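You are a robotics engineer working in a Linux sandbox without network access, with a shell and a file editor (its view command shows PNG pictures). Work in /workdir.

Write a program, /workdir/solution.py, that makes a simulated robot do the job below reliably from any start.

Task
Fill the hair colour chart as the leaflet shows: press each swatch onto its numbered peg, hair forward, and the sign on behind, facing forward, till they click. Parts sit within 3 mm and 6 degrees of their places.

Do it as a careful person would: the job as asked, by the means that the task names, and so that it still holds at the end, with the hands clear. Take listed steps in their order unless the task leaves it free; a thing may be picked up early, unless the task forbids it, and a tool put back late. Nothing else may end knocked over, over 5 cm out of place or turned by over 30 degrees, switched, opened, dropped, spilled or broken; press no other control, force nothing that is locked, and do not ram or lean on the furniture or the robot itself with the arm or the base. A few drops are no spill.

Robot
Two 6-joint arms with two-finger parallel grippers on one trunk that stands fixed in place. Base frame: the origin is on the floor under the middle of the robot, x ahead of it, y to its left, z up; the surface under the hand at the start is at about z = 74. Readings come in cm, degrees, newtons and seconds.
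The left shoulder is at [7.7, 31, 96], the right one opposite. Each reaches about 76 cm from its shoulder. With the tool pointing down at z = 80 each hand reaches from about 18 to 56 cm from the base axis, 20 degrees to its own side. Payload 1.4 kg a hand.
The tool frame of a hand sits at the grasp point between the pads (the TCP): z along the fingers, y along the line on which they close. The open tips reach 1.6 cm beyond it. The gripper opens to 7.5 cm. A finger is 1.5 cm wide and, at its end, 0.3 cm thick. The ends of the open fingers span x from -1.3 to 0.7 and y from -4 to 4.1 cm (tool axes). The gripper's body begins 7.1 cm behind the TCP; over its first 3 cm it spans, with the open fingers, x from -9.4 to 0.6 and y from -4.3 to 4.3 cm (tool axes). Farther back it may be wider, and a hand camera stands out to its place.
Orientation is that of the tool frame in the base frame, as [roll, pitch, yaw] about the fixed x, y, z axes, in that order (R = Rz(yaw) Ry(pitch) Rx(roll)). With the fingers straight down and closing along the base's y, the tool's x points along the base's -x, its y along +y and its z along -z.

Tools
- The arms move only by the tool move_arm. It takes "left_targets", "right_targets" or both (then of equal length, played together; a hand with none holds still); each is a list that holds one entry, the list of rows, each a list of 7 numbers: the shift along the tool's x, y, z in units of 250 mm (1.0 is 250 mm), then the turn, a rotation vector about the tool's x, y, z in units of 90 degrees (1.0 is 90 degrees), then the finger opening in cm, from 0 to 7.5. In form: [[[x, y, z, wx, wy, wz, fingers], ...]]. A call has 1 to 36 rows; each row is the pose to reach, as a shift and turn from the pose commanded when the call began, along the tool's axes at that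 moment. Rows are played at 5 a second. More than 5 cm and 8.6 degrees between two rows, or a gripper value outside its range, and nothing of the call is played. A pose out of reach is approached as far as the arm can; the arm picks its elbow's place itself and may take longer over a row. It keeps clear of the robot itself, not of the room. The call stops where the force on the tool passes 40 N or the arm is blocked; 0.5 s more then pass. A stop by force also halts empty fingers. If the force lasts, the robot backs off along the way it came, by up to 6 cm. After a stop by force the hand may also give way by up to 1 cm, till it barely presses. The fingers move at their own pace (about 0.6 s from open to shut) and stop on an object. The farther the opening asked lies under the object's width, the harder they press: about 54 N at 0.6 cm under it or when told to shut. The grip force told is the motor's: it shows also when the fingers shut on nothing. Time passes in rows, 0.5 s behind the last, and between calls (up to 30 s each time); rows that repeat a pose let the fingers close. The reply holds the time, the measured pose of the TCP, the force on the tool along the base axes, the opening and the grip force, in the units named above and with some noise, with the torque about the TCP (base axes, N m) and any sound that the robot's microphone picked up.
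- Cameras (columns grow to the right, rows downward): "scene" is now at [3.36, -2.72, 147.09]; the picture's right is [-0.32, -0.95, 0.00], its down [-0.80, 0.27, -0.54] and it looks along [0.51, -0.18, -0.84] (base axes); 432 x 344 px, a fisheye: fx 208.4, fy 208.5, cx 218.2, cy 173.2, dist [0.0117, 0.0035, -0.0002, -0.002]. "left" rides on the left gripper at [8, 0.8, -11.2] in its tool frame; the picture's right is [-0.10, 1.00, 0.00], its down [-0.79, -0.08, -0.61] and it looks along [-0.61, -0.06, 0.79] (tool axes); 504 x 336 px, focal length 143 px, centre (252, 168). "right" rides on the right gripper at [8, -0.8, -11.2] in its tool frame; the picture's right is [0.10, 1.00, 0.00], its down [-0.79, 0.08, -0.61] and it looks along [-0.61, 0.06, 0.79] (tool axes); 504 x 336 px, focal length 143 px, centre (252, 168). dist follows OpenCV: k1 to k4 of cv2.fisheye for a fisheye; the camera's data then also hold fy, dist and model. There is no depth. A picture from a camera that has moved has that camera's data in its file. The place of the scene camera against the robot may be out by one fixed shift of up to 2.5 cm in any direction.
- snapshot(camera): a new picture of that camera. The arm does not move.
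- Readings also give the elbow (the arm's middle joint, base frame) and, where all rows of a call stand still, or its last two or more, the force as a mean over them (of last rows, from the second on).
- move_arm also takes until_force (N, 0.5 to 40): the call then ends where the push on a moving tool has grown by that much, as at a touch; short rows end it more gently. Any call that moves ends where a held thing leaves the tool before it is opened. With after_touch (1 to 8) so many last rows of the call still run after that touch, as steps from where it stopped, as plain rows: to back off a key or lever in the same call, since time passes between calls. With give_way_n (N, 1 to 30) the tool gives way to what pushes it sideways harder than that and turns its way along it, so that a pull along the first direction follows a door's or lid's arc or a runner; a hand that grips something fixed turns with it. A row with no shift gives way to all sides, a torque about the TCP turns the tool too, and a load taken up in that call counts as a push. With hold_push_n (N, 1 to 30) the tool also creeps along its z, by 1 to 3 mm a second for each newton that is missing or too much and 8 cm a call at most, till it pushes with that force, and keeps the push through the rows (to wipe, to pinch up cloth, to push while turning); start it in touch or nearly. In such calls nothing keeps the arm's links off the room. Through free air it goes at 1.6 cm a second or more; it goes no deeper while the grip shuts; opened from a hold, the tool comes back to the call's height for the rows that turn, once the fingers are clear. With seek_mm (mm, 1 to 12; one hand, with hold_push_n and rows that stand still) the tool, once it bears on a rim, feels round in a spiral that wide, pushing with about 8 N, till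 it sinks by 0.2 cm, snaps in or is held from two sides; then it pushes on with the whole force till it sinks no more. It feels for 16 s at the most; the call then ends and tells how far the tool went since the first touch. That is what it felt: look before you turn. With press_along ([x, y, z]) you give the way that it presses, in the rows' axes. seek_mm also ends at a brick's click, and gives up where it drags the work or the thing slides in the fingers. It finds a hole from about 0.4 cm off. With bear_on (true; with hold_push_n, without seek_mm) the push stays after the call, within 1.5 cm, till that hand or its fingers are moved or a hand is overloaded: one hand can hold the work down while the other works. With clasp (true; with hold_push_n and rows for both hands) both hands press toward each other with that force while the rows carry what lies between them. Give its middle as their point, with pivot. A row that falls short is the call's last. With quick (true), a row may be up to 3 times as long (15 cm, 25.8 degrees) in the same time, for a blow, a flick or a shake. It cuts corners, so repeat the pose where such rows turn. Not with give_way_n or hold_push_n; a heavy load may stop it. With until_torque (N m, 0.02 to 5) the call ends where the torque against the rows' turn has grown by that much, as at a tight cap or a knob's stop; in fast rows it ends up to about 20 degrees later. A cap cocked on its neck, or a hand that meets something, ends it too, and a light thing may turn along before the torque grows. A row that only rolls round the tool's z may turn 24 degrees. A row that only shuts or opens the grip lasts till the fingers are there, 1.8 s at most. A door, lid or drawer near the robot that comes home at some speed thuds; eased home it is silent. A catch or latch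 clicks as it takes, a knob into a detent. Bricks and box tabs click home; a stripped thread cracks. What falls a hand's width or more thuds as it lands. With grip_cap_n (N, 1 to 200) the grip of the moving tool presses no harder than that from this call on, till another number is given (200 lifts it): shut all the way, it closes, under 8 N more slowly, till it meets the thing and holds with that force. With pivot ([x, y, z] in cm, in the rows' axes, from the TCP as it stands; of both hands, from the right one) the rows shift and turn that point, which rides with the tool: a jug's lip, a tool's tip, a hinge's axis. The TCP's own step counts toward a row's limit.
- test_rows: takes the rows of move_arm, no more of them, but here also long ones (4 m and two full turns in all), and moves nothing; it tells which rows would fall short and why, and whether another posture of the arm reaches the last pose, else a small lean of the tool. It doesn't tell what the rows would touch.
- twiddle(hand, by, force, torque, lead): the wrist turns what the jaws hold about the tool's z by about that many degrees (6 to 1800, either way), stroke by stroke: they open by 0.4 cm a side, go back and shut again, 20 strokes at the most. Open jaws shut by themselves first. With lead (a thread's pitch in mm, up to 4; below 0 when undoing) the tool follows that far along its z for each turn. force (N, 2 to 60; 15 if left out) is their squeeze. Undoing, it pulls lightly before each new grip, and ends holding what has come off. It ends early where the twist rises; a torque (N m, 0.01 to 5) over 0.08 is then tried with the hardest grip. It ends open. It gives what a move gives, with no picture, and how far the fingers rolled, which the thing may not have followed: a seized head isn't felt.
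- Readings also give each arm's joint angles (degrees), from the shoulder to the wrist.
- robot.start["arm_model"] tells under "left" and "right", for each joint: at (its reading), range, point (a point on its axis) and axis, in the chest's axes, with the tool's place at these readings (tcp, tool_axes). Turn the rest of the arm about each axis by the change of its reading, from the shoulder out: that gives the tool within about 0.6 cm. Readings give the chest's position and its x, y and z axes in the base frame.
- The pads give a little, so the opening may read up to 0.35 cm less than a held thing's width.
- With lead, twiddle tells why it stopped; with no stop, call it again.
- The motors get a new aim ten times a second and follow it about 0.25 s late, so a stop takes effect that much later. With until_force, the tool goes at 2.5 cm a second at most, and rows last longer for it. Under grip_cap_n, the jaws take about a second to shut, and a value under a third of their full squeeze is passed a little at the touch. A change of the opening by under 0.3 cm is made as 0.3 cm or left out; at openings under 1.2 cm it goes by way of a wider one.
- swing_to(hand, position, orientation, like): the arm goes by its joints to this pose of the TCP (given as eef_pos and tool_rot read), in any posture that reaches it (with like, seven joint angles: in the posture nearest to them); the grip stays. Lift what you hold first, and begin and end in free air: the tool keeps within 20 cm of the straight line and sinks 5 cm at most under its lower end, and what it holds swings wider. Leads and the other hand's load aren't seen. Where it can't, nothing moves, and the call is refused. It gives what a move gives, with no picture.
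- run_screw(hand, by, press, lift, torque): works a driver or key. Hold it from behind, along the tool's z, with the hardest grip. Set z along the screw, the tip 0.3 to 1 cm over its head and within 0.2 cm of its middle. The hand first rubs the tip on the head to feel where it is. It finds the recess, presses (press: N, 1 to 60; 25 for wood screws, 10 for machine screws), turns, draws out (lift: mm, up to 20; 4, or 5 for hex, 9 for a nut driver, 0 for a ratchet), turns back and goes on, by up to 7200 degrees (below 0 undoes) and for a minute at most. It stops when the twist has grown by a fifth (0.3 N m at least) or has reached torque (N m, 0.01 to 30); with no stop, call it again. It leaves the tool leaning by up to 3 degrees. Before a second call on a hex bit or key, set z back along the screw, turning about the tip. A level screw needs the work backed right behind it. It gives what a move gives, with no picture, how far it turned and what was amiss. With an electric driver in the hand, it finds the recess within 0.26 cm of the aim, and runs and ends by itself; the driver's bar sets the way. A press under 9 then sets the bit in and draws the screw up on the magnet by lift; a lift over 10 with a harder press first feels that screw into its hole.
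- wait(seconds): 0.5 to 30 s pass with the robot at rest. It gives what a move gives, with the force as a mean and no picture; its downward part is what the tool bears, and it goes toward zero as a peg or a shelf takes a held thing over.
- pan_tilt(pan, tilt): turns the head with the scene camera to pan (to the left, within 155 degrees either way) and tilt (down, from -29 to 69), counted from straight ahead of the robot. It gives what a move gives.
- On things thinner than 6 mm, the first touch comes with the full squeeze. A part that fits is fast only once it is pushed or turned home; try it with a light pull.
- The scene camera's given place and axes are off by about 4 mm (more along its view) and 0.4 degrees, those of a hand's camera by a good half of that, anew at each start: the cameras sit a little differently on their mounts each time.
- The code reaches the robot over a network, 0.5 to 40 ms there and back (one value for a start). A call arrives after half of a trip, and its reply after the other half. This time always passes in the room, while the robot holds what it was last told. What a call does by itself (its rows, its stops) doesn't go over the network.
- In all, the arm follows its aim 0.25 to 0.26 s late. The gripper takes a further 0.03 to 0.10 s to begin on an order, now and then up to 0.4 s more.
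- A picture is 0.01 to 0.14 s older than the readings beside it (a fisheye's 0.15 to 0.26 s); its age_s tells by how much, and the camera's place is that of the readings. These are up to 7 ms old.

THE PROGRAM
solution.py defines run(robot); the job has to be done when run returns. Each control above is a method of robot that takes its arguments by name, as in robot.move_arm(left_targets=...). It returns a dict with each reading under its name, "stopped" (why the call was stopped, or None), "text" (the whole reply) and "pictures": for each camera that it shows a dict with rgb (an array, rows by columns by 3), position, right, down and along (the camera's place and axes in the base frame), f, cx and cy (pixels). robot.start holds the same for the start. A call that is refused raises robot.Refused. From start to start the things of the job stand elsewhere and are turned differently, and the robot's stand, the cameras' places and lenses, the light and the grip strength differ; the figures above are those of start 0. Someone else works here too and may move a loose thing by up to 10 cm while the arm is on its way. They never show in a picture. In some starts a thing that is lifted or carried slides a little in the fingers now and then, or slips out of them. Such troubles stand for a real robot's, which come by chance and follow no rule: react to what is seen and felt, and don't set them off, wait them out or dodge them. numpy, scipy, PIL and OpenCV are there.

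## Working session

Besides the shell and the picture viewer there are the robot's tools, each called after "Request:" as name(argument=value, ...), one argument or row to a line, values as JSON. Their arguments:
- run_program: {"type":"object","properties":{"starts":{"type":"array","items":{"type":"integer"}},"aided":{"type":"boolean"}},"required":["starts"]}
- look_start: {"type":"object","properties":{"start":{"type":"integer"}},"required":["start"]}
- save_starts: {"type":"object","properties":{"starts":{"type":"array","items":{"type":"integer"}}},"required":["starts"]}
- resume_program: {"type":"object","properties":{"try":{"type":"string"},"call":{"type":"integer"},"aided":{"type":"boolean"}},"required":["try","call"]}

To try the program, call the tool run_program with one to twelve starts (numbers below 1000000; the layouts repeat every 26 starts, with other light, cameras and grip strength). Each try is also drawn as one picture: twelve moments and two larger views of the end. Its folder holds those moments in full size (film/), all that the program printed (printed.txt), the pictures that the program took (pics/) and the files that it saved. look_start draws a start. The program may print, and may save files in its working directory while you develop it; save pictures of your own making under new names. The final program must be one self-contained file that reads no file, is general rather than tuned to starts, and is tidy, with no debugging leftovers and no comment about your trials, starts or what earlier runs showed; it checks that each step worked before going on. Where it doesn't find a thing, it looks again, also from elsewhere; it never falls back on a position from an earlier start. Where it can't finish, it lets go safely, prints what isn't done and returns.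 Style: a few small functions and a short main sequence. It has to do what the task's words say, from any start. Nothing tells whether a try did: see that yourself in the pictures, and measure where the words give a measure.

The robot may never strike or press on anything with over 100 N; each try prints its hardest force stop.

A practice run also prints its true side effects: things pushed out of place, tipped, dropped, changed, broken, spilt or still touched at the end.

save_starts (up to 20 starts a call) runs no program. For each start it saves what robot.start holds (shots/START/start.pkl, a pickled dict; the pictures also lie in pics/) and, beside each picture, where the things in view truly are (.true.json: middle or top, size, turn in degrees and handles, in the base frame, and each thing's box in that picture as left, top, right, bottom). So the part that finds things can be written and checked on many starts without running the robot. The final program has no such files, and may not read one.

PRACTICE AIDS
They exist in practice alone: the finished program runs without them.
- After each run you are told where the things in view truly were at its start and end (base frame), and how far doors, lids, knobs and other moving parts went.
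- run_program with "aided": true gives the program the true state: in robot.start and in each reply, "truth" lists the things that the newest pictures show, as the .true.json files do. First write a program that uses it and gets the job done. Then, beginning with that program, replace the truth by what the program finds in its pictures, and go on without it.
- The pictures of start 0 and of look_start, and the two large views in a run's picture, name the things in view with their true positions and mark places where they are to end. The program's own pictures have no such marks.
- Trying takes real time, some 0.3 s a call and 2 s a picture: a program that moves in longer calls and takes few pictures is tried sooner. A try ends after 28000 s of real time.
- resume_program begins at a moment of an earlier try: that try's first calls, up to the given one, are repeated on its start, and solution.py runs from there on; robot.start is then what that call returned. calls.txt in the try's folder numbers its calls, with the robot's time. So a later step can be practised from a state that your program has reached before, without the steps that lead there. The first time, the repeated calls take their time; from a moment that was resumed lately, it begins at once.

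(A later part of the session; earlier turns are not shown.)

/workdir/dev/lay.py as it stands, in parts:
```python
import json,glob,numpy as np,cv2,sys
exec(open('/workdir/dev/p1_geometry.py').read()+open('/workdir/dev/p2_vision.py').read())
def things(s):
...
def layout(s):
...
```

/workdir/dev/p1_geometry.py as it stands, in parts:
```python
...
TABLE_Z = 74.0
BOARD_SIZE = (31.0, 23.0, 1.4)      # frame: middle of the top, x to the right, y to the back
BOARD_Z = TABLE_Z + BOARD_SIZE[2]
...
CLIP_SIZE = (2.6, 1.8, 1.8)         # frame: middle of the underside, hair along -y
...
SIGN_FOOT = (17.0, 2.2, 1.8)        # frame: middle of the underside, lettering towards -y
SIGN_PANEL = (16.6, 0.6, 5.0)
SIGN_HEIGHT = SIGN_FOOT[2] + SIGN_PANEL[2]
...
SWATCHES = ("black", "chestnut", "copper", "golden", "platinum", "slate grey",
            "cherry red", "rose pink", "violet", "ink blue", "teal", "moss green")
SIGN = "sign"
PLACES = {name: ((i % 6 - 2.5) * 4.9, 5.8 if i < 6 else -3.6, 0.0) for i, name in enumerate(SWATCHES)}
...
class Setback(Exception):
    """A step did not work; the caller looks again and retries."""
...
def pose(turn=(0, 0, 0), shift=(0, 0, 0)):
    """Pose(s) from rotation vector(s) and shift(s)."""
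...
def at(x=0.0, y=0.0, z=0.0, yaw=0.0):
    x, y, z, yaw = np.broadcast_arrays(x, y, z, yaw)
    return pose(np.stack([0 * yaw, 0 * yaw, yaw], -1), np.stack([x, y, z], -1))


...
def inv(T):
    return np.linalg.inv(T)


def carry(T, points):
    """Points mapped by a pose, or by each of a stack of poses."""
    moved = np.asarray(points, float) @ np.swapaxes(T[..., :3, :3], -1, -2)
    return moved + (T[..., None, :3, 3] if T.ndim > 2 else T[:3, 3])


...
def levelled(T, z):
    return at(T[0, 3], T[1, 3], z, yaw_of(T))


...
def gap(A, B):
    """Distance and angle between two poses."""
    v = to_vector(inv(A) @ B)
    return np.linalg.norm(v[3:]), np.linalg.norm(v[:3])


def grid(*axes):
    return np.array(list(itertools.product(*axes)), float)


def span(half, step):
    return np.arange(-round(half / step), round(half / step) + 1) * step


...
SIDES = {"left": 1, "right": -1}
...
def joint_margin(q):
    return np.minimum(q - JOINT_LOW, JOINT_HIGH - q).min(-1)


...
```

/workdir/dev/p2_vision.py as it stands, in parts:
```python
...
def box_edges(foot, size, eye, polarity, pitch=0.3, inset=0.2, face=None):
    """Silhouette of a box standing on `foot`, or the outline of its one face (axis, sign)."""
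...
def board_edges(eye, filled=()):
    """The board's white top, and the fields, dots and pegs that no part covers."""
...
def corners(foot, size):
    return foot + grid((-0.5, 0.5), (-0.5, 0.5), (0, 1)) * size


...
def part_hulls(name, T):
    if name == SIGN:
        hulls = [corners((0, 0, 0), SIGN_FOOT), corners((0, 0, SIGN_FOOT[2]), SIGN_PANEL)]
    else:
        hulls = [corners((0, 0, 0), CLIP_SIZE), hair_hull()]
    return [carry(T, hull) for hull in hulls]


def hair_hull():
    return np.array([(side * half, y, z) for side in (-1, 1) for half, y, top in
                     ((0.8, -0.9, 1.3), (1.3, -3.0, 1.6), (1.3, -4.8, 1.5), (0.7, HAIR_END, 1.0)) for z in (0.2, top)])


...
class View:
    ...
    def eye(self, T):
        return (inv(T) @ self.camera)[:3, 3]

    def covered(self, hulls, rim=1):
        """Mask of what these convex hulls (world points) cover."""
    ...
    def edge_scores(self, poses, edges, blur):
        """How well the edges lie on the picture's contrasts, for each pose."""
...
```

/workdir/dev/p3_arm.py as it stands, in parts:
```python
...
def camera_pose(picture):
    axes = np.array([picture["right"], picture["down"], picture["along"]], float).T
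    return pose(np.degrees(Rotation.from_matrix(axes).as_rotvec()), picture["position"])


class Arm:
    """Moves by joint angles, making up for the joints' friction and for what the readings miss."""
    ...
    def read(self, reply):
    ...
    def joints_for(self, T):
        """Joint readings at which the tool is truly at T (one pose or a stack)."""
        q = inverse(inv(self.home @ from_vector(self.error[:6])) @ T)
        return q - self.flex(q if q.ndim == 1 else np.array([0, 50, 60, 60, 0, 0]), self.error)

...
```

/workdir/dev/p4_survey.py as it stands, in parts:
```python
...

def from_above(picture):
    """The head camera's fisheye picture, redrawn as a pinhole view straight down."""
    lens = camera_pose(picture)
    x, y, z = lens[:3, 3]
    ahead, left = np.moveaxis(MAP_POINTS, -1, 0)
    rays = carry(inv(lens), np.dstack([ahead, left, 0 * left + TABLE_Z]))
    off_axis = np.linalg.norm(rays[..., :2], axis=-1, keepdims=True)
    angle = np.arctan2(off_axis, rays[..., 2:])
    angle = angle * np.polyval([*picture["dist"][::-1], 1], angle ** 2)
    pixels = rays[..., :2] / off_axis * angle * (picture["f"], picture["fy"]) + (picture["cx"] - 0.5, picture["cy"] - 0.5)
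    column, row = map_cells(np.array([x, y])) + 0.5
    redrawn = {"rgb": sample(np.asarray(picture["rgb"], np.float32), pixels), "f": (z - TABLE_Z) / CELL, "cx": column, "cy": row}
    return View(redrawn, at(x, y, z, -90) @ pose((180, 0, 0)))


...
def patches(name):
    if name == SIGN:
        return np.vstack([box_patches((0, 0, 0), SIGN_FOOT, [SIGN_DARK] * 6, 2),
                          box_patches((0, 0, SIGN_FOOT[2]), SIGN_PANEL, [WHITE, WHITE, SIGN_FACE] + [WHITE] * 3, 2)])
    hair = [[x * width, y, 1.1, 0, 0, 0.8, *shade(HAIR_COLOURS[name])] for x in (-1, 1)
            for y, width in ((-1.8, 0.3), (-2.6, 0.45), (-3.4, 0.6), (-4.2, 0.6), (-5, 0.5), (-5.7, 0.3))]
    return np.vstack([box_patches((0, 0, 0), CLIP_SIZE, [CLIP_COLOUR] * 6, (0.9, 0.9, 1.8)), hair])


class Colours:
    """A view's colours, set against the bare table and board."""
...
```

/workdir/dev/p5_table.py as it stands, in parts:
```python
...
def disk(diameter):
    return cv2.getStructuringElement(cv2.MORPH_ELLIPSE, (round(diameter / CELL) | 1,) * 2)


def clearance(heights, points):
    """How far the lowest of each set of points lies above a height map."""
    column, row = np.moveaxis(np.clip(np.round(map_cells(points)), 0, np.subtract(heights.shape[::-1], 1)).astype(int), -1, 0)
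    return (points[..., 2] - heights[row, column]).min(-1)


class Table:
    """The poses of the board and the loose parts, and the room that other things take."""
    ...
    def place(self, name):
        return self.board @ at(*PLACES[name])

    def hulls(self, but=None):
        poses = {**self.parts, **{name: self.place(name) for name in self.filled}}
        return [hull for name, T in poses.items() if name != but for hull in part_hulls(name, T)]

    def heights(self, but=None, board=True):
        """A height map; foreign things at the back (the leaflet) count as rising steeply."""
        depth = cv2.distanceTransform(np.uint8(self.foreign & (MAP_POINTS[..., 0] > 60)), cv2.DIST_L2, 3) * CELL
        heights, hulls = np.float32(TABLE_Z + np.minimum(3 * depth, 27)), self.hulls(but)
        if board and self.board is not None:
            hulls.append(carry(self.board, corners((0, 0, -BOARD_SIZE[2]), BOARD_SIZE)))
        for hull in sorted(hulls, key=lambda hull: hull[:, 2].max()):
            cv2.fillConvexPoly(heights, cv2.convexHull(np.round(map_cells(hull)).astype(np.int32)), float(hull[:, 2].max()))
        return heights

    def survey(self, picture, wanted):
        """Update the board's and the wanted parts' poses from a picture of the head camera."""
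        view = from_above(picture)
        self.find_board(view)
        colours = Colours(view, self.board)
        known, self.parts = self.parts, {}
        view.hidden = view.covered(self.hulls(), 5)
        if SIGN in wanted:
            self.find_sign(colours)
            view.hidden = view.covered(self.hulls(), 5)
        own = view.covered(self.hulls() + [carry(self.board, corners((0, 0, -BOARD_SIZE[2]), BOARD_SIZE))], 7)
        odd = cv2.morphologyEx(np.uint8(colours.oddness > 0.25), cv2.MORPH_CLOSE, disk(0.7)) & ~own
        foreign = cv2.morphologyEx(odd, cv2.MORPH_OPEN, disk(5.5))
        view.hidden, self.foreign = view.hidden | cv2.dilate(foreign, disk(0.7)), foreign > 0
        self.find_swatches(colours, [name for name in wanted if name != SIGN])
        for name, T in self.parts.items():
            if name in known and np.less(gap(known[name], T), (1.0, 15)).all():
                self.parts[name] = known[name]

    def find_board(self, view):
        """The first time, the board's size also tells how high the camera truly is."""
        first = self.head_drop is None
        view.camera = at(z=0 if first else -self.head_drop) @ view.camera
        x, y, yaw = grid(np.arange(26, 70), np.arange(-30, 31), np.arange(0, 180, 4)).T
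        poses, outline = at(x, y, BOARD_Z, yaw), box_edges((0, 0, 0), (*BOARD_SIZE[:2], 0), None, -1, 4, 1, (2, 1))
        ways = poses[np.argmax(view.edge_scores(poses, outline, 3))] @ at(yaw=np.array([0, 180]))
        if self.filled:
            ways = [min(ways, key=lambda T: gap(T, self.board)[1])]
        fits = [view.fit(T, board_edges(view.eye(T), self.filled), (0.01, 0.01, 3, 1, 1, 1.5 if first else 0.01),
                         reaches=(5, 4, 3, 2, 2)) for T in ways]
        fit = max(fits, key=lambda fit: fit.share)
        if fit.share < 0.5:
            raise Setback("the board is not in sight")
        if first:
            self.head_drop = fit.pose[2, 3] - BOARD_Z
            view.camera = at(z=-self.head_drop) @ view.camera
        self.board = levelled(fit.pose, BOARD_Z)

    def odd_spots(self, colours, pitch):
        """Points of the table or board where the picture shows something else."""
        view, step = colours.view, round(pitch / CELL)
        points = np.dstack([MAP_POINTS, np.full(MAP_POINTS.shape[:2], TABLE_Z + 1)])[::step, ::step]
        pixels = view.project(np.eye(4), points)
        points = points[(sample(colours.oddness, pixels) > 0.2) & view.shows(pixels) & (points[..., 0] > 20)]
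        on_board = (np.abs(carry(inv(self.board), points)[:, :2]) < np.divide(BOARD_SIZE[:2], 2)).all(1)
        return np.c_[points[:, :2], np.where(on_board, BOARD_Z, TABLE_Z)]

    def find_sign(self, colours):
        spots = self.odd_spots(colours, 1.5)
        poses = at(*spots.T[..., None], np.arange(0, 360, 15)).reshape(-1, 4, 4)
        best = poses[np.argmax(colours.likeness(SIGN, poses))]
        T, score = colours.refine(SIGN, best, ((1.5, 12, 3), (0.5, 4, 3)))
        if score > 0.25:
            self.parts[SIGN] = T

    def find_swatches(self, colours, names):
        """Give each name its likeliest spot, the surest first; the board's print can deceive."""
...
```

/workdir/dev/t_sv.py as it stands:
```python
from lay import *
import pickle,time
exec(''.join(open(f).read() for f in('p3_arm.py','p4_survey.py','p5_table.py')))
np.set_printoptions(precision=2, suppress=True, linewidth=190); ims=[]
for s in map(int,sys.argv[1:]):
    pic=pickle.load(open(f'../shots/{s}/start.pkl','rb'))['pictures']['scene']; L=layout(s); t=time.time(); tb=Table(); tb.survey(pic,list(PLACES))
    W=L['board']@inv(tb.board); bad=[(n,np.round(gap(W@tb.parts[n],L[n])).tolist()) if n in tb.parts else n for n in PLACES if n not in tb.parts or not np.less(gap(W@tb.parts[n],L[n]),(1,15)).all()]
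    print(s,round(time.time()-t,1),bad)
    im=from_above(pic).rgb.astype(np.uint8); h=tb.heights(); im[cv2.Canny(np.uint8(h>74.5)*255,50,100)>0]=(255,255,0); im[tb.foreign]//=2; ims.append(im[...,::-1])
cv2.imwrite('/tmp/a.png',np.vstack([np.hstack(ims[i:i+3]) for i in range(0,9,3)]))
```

View /tmp/a.png

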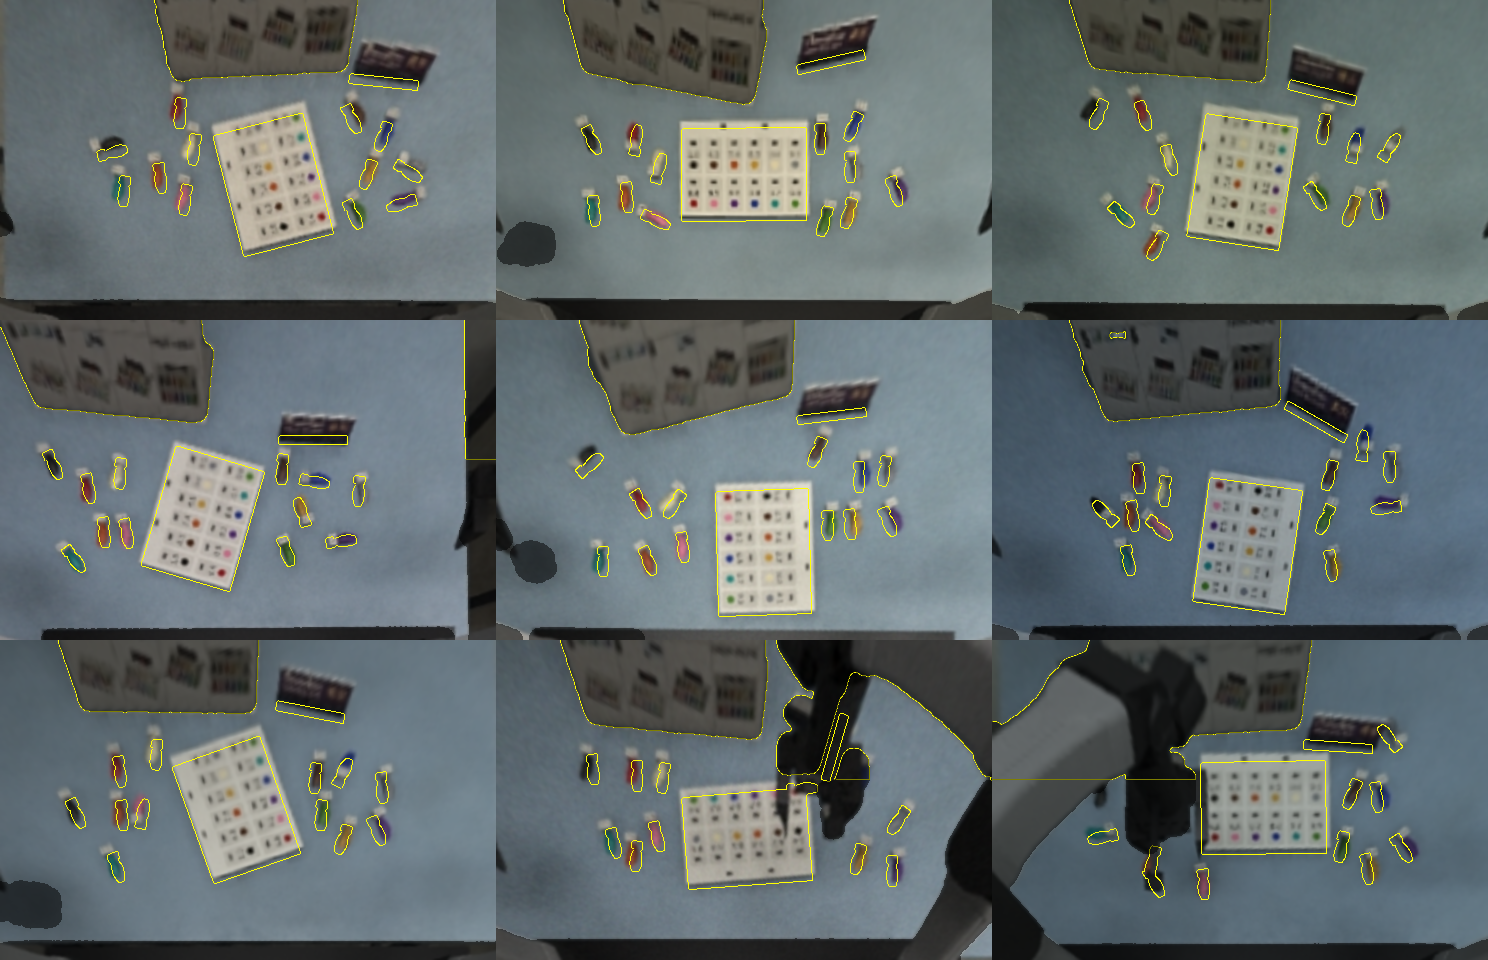

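```bash
cd /workdir/dev; python3 - <<'E'
s=open('p4_survey.py').read()
s=s.replace('def from_above(picture):','def from_above(picture, drop):').replace('    lens = camera_pose(picture)\n','    lens = at(z=-drop) @ camera_pose(picture)\n')
s=s.replace('''    hair = [[x * width, y,''','''    hair = [[x * width + HAIR_SWEEP[name] * (-y - 0.9), y,''')
open('p4_survey.py','w').write(s)
s=open('p1_geometry.py').read()
s=s.replace('SIGN = "sign"','''HAIR_SWEEP = dict(zip(SWATCHES, (0.15, -0.06, 0.06, -0.11, 0.1, -0.33, 0.05, 0.03, -0.09, -0.14, 0.03, -0.1)))   # x per length
SIGN = "sign"''')
open('p1_geometry.py','w').write(s)
s=open('p2_vision.py').read()
s=s.replace('hair_hull()]','hair_hull(name)]').replace('def hair_hull():','def hair_hull(name):').replace('[(side * half, y, z) for','[(side * half + HAIR_SWEEP[name] * (-y - 0.9), y, z) for')
open('p2_vision.py','w').write(s)
s=open('p5_table.py').read()
a=s.index('    def survey'); b=s.index('    def odd_spots')
s=s[:a]+'''    def survey(self, picture, wanted):
        """Update the board's and the wanted parts' poses from a picture of the head camera."""
        if self.head_drop is None:      # the board's size tells how high the camera truly is
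            self.head_drop = self.find_board(from_above(picture, 0), 1.5)[2, 3] - BOARD_Z
        view = from_above(picture, self.head_drop)
        self.board = levelled(self.find_board(view, 0.01), BOARD_Z)
        colours = Colours(view, self.board)
        known, self.parts = self.parts, {}
        if SIGN in wanted:
            self.mask_foreign(colours, 11)
            self.find_sign(colours)
        self.mask_foreign(colours, 5.5)
        self.find_swatches(colours, [name for name in wanted if name != SIGN])
        for name, T in self.parts.items():
            if name in known and np.less(gap(known[name], T), (1.0, 15)).all():
                self.parts[name] = known[name]

    def find_board(self, view, height_spread):
        x, y, yaw = grid(np.arange(26, 70), np.arange(-30, 31), np.arange(0, 180, 4)).T
        poses, outline = at(x, y, BOARD_Z, yaw), box_edges((0, 0, 0), (*BOARD_SIZE[:2], 0), None, -1, 4, 1, (2, 1))
        ways = poses[np.argmax(view.edge_scores(poses, outline, 3))] @ at(yaw=np.array([0, 180]))
        if self.filled:
            ways = [min(ways, key=lambda T: gap(T, self.board)[1])]
        fits = [view.fit(T, board_edges(view.eye(T), self.filled), (0.01, 0.01, 3, 1, 1, height_spread),
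                         reaches=(5, 4, 3, 2, 2)) for T in ways]
        fit = max(fits, key=lambda fit: fit.share)
        if fit.share < 0.5:
            raise Setback("the board is not in sight")
        return fit.pose

    def mask_foreign(self, colours, width):
        """Mask the parts known so far, and all unknown things wider than this."""
        view = colours.view
        odd = cv2.morphologyEx(np.uint8(colours.oddness > 0.4), cv2.MORPH_CLOSE, disk(0.7))
        foreign = cv2.morphologyEx(odd & ~view.covered(self.hulls() + [self.board_hull()], 7), cv2.MORPH_OPEN, disk(width))
        view.hidden, self.foreign = view.covered(self.hulls(), 5) | cv2.dilate(foreign, disk(0.7)), foreign > 0

'''+s[b:]
s=s.replace('''            hulls.append(carry(self.board, corners((0, 0, -BOARD_SIZE[2]), BOARD_SIZE)))''','''            hulls.append(self.board_hull())''')
s=s.replace('''    def hulls(self, but=None):''','''    def board_hull(self):
        return carry(self.board, corners((0, 0, -BOARD_SIZE[2]), BOARD_SIZE))

    def hulls(self, but=None):''')
s=s.replace("& (points[..., 0] > 20)]","& (points[..., 0] > 20) & (np.abs(points[..., 1]) < 57)]")
open('p5_table.py','w').write(s)
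E
sed -i 's/hair_hull()/hair_hull(n)/' lay.py; sed -i 's/from_above(pic)/from_above(pic,0)/' t_sv.py
cat > p6_plan.py <<'E'


# ---------------------------------------------------------------- choosing grasps
# A grasp is the tool's pose in a part's frame. Tilting the hand about its closing line gives reach.
# For taking up only, it may also lean or be skewed: the part then turns into line with the pads.

DOWN = pose((0, 180, 0))
Grip = namedtuple("Grip", "along flip tilt lean skew", defaults=(0, 0))
SWATCH_GRIPS = [Grip(0, flip, tilt) for flip in (0, 180) for tilt in (-25, -15, -5, 5, 15, 25, 30, 35, 40)]
SIGN_GRIPS = [Grip(along, flip, tilt) for along in (-6, -2.5, 0, 2.5, 6) for flip in (0, 180) for tilt in (-20, 0, 15, 30)]
SWATCH_SLANTS = [(lean, skew) for lean in span(24, 8) for skew in span(20, 10)]
SIGN_SLANTS = [(lean, 0) for lean in span(60, 5) if abs(lean) not in (5, 10)]
OPENING = {False: 4.4, True: 2.6}       # on the way to a swatch, to the sign
WIDTH = {False: CLIP_SIZE[0], True: SIGN_PANEL[1]}
STAGING_SPOTS = at(*grid(np.arange(27, 57, 3), span(42, 3), [TABLE_Z], np.arange(0, 360, 30)).T)


def attitude(grip, yaw):
    return at(yaw=yaw + grip.skew) @ pose((grip.lean, 0, 0)) @ at(yaw=grip.flip) @ pose((0, -grip.tilt, 0)) @ DOWN


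def hook(grip, tipped, overhang):
    """Tool pose and opening with the far pad over the top edge of the sign, which has tipped that far."""
    side, slant = np.sign(grip.lean), np.radians(abs(grip.lean) - tipped)
    opening = SIGN_PANEL[1] / np.cos(slant) + overhang * np.tan(slant) + 0.8
    heel = at(grip.along, -side * SIGN_FOOT[1] / 2) @ pose((side * tipped, 0, 0))
    edge = carry(heel, (0, side * (SIGN_FOOT[1] + SIGN_PANEL[1]) / 2, SIGN_HEIGHT))
    tips = edge + carry(pose((grip.lean, 0, 0)), (0, side * (0.15 - opening / 2), -overhang))
    return at(*tips) @ attitude(grip, 0) @ at(z=-1.6), opening


def grasp(name, grip):
    """Tool pose and opening with which the hand arrives at a part."""
    if name == SIGN and grip.lean:
        return hook(grip, 0, min(1.8, 2.6 / np.tan(np.radians(abs(grip.lean)))))
    if name == SIGN:
        return at(grip.along, 0, SIGN_HEIGHT - 2.4) @ attitude(grip, 0) @ at(z=-1.6), OPENING[True]
    R = attitude(grip, 90)
    lowest = carry(R, grid((-0.55, 0.6), (-2, 2), [1.6]))[:, 2].min()
    x, y, _ = carry(R, (-0.1, 0, 1))
    return at(-x, -y, (0.2 if grip.lean else 0.45) - lowest) @ R, OPENING[False]


def gripper_points(opening):
    """Points on the fingers, the gripper's body and its camera, in the tool frame."""
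    fingers = [(x, side * (opening / 2 + y), z) for side in (-1, 1) for far, thick, z in
               ((-0.55, 0.3, 1.6), (-1.7, 0.55, 0), (-2.8, 0.85, -1.5), (-4.3, 1.7, -3.5)) for x in (far, 0.6) for y in (0, thick)]
    return np.vstack([fingers, grid((-9.4, -4.4, 0.6), (-4.5, 0, 4.5), [-7.1]), grid([-9.4, 0.6], (-5.5, 5.5), [-10]),
                      grid([9.7], span(3, 1.5), [-9.9]), grid([6.3, 11], (-3, 3), [-12.5])])


def part_points(name):
    """Points all over a part's underside."""
    if name == SIGN:
        return grid(span(8.5, 1.06), (-1.1, 1.1), [0])
    return np.vstack([grid(span(1.3, 1.3), (-0.9, 0.9), [0]), hair_hull(name)[::2]])


def effort(arm, tools, opening, heights, spare=1.5):
    """A cost for each tool pose: it grows near joint limits and obstacles, and is infinite beyond."""
    margin = joint_margin(arm.joints_for(tools))
    costs, reached = np.full(margin.shape, np.inf), margin > spare
    room = clearance(heights, carry(tools[reached], gripper_points(opening)))
    costs[reached] = np.where(room > -1.8, 0.8 * np.clip(1 - margin[reached] / 12, 0, 1) + 2 * np.clip(0.15 - room, 0, 2), np.inf)
    return costs


def awkwardness(name, grip):
    return 0.5 * ((grip.tilt - 5) / 35) ** 2 + 0.01 * grip.along ** 2 + abs(grip.skew) / 25 + abs(grip.lean) / (30 if name == SIGN else 16)


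def seating_effort(arm, name, places, grasps, heights):
    """Cost of pressing a part home with each grasp; the sign must be held between its pegs."""
    tools = places[..., None, :, :] @ grasps
    costs = sum(effort(arm, at(z=z) @ tools, WIDTH[name == SIGN] + 0.9, heights) for z in (0, 1.4)) / 2
    tilt = np.degrees(np.arccos(-grasps[:, 2, 2]))
    return np.where(np.abs(carry(grasps, [(0, 0, 1.6)])[:, 0, 0]) < 3.2, costs + 0.8 * (tilt / 40) ** 3, np.inf)


class Route:
    """The cheapest ways for one part to its place, if need be by way of free spots on the table."""

    def __init__(self, arms, table, name):
        self.arms, self.name, self.place, self.heights = arms, name, table.place(name), table.heights(but=name)
        self.grips = SIGN_GRIPS if name == SIGN else SWATCH_GRIPS
        grasps = np.array([grasp(name, grip)[0] for grip in self.grips])
        taken = cv2.dilate(np.uint8((self.heights > TABLE_Z) | table.foreign), disk(3.5))
        self.spots = STAGING_SPOTS[clearance(TABLE_Z + taken, carry(STAGING_SPOTS, part_points(name))) > -0.5]
        unease = np.tile([awkwardness(name, grip) for grip in self.grips], len(arms))
        handling = np.hstack([self.staging_effort(arm, grasps) for arm in arms])
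        self.from_hand = seating = np.hstack([seating_effort(arm, name, self.place, grasps, self.heights) for arm in arms])
        for _ in range(3):
            self.from_spot = 1.2 + (handling + unease + self.from_hand).min(1)
            self.from_hand = np.minimum(seating, (handling + self.from_spot[:, None]).min(0, initial=np.inf))

    def staging_effort(self, arm, grasps):
        return effort(arm, self.spots[:, None] @ grasps, OPENING[self.name == SIGN], self.heights, spare=9)

    def first_grasp(self, T):
        """The arm and grip with which to take the part from T."""
        slants, best = SIGN_SLANTS if self.name == SIGN else SWATCH_SLANTS, (np.inf, None, None)
        for (arm, grip), onward in zip(itertools.product(self.arms, self.grips), self.from_hand):
            if onward < best[0]:
                grips = [grip._replace(lean=lean, skew=skew) for lean, skew in slants]
                tools, openings = zip(*(grasp(self.name, grip) for grip in grips))
                costs = onward + effort(arm, T @ np.array(tools), min(openings), self.heights) + [awkwardness(self.name, g) for g in grips]
                best = min(best, (costs.min(), arm, grips[np.argmin(costs)]), key=lambda option: option[0])
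        if best[1] is None:
            raise Setback(f"no grasp brings the {self.name} to its place")
        return best[1:]

    def next_spot(self, arm, must_rest=False):
        """Where to set down what the arm holds, or None if it can go straight to its place."""
        grasps = inv(arm.held)[None]
        way = np.linalg.norm(self.spots[:, :2, 3] - self.place[:2, 3], axis=1)
        costs = self.staging_effort(arm, grasps)[:, 0] + np.minimum(self.from_spot, 50) + 0.004 * way
        seating = np.inf if must_rest else seating_effort(arm, self.name, self.place, grasps, self.heights)[0]
        if min(seating, costs.min()) == np.inf:
            raise Setback(f"there is no room for the {self.name}")
        return None if seating < costs.min() + 0.5 else self.spots[np.argmin(costs)]


def board_shift(arms, table, names):
    """The least shift of the board that brings these parts' places well within reach."""
    shifts = grid(np.arange(0, -16, -1), span(8, 1))
    boards, bare = at(*shifts.T) @ table.board, np.full(table.foreign.shape, TABLE_Z)
    costs = 0.25 * np.linalg.norm(shifts, axis=1) + shifts.any(1)
    for name in names:
        grasps = np.array([grasp(name, grip)[0] for grip in (SIGN_GRIPS if name == SIGN else SWATCH_GRIPS)])
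        efforts = np.hstack([seating_effort(arm, name, boards @ at(*PLACES[name]), grasps, bare) for arm in arms]).min(1)
        costs += 4 * np.clip(efforts - 0.5, 0, 10)
    loose = np.vstack([carry(T, part_points(name)) for name, T in table.parts.items()] + [np.zeros((1, 3))])
    intrusion = (np.divide(BOARD_SIZE[:2], 2) + 0.3 - np.abs(carry(inv(boards), loose)[..., :2])).min(-1).max(-1)
    overhang = 20 - carry(boards, corners((0, 0, 0), BOARD_SIZE))[..., 0].min(-1)
    return shifts[np.argmin(costs + 2 * np.clip(intrusion, 0, 3) + 2 * np.clip(overhang, 0, None))]
E
cat > t_plan.py <<'E'
from lay import *
import pickle,time
exec(''.join(open(f).read() for f in('p3_arm.py','p4_survey.py','p5_table.py','p6_plan.py')))
np.set_printoptions(precision=2, suppress=True, linewidth=190)
class R: start=pickle.load(open('../shots/2/start.pkl','rb'))
arms=[Arm(R,s) for s in SIDES]
for s in map(int,sys.argv[1:]):
    L=layout(s); t=time.time(); tb=Table(); tb.board=L['board']; tb.parts={n:L[n] for n in PLACES}
    sh=board_shift(arms,tb,PLACES); tb.board=at(*sh)@tb.board; out=[]
    for n in PLACES:
        o=n[:3]+':'
        try:
            for k in range(4):
                r=Route(arms,tb,n); arm,g=r.first_grasp(tb.parts[n]); arm.held=inv(grasp(n,g._replace(lean=0,skew=0))[0]); spot=r.next_spot(arm)
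                o+=f'{arm.side[0].upper()}{g.tilt}'+(f'l{g.lean}' if g.lean else '')+(f's{g.skew}' if g.skew else '')+(f'a{g.along}' if g.along else '')
                if spot is None: break
                tb.parts[n]=spot
        except Setback as e: o+='!!!'
        out.append(o); del tb.parts[n]; tb.filled.append(n)
    print(s,round(time.time()-t),sh,' '.join(out))
E
python3 t_plan.py 0 1 2 3 4 5 6 8 9 10 11 12 > /tmp/p1 & python3 t_plan.py 13 14 15 16 17 18 19 20 21 22 23 24 25 > /tmp/p2; wait; cat /tmp/p1 /tmp/p2
```

```text
0 4 [-7.  2.] bla:L5 che:R40 cop:L5L5 gol:R5 pla:L25L5 sla:R5L15 che:L40R5 ros:L5L5 vio:R5 ink:R25 tea:L5R5 mos:R5L35 sig:R15l40a2.5
1 3 [-6. -1.] bla:L15 che:R25 cop:L30 gol:R15 pla:L15R5 sla:R15 che:L40s-10 ros:L5 vio:R5 ink:R5 tea:L35 mos:R5 sig:R-20l20a2.5
2 3 [-4. -2.] bla:L25 che:R30 cop:L25 gol:R15 pla:L5R15 sla:R5 che:L15L5 ros:L5 vio:R5 ink:R30 tea:L25 mos:R5 sig:R15l55a-2.5R-20a2.5
3 4 [-6. -2.] bla:L40L5 che:R30 cop:L-15 gol:R15 pla:L15L25 sla:R15R35 che:L40R5 ros:L5L5 vio:R5 ink:R5R5 tea:L5R5 mos:R15 sig:R30l30L0
4 4 [0. 0.] bla:L25R5 che:R25R5 cop:L5L5 gol:R5R5 pla:L25L5 sla:R25L5 che:L25R5 ros:L5L15 vio:R5R5 ink:R25R5 tea:L5L5 mos:R5L15 sig:R0l20
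5 3 [0. 0.] bla:L15R15 che:R15R5 cop:L5 gol:R5 pla:L15 sla:R5R5 che:L25 ros:L5 vio:R5L5 ink:R5R5 tea:L5 mos:L35 sig:R15l40a2.5
6 2 [-2.  2.] bla:L5s-20 che:R40 cop:L15 gol:R25 pla:L30s10 sla:R35 che:L5 ros:L5 vio:R15 ink:R15 tea:L15 mos:R5 sig:R15l40L-20a-2.5
8 3 [-5. -1.] bla:L15 che:R25 cop:L30 gol:R15 pla:L25R5 sla:R35R5 che:L15 ros:L5l-16 vio:R5 ink:R15 tea:L30 mos:R5 sig:R-20l25a2.5
9 3 [0. 0.] bla:L25L5 che:R5R5 cop:L-15 gol:R5 pla:L25R15 sla:R30 che:L5R5 ros:R35 vio:R5 ink:R15 tea:L5R5 mos:R15 sig:R15l20
10 2 [-3.  2.] bla:L30 che:R30 cop:L5 gol:L-25l8 pla:L15 sla:R5L5 che:L15 ros:L5 vio:R15 ink:R15 tea:L5 mos:R30 sig:R15l20L0
11 4 [0. 0.] bla:L40s-10R15 che:R35R5 cop:L25 gol:R5R5 pla:L40 sla:R15R5 che:L40 ros:L15 vio:R5L5 ink:R25L5 tea:L5 mos:R5L5 sig:R0l45
12 3 [-1.  1.] bla:L15R25 che:R25R15 cop:L5 gol:R5L5 pla:L25 sla:R5R5 che:L30 ros:L5 vio:R5L5 ink:R15L5 tea:L5 mos:L25 sig:R15l25
13 3 [0. 0.] bla:L35 che:R30 cop:L15 gol:R15 pla:L30 sla:R15 che:L15 ros:L5 vio:R5 ink:R25 tea:L15 mos:R5R5 sig:R30l35
14 2 [-3. -2.] bla:L15 che:R30 cop:L25 gol:R15 pla:L30R15 sla:R15 che:L5 ros:L5 vio:R5 ink:R15 tea:L25 mos:R5 sig:R-20l25a2.5
15 3 [-6.  1.] bla:L15 che:R30L15 cop:L5L15 gol:R25 pla:L25 sla:R15l8 che:L15 ros:L5 vio:R15 ink:R5 tea:L5 mos:R5 sig:R0l40L-20a-2.5
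16 3 [0. 0.] bla:L15R5 che:R35R5 cop:L15 gol:R5R5 pla:L5 sla:R25R5 che:L25 ros:L5 vio:R5L5 ink:R15L5 tea:L5 mos:R5L5 sig:R0l35
17 3 [-1.  1.] bla:L5 che:R25 cop:L-5 gol:R25 pla:L5 sla:R40 che:L5R5 ros:L5R5 vio:R5 ink:R5R5 tea:L-15 mos:R25 sig:R15l25L0
18 3 [0. 0.] bla:L5R5 che:R15 cop:L35 gol:R-5 pla:R35 sla:R35 che:L40 ros:L25 vio:R5 ink:R25L5 tea:L5 mos:R5L5 sig:R0l30
19 3 [0. 0.] bla:L5R5 che:R15R5 cop:L15 gol:R5R5 pla:L15 sla:R25R5 che:L25 ros:L5 vio:R5 ink:R25 tea:L5 mos:R5R5 sig:R15l35a2.5
20 3 [0. 0.] bla:L5l-16s-10 che:R15L15 cop:L15 gol:R35 pla:L25 sla:R25R25 che:L25 ros:L5 vio:R30 ink:R15 tea:L5 mos:R5 sig:R0l40L-20a-2.5
21 4 [-6.  1.] bla:L15R5 che:R30 cop:L5L5 gol:R5L5 pla:L40L5 sla:R15L15 che:L30R5 ros:L5 vio:R5 ink:R25L15 tea:L5L25 mos:R5L35 sig:R30l50a2.5L0
22 2 [-2. -1.] bla:L15l8 che:R30 cop:L25 gol:R15 pla:L40l-8 sla:R15 che:L15 ros:L5 vio:R5 ink:R25 tea:L25 mos:R5 sig:R-20l30a2.5
23 3 [-1.  0.] bla:L35L5 che:R35 cop:L5 gol:R5L5 pla:L25 sla:R5L-5 che:L15R5 ros:L-15 vio:R15 ink:R25 tea:L-5 mos:R5L-15 sig:R30l30L0
24 3 [0. 0.] bla:L5L30 che:R25R5 cop:L15 gol:R-5 pla:L25 sla:R30R5 che:L15 ros:L5 vio:R5s-10 ink:R25L5 tea:L-15s-20 mos:R5L5 sig:R0l40
25 3 [-3.  0.] bla:L25R5 che:R5 cop:L5 gol:R25 pla:L25R25 sla:R35 che:L25R5 ros:L-15 vio:R5L5 ink:R15 tea:L-25 mos:R15 sig:R-20l25a-2.5
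```

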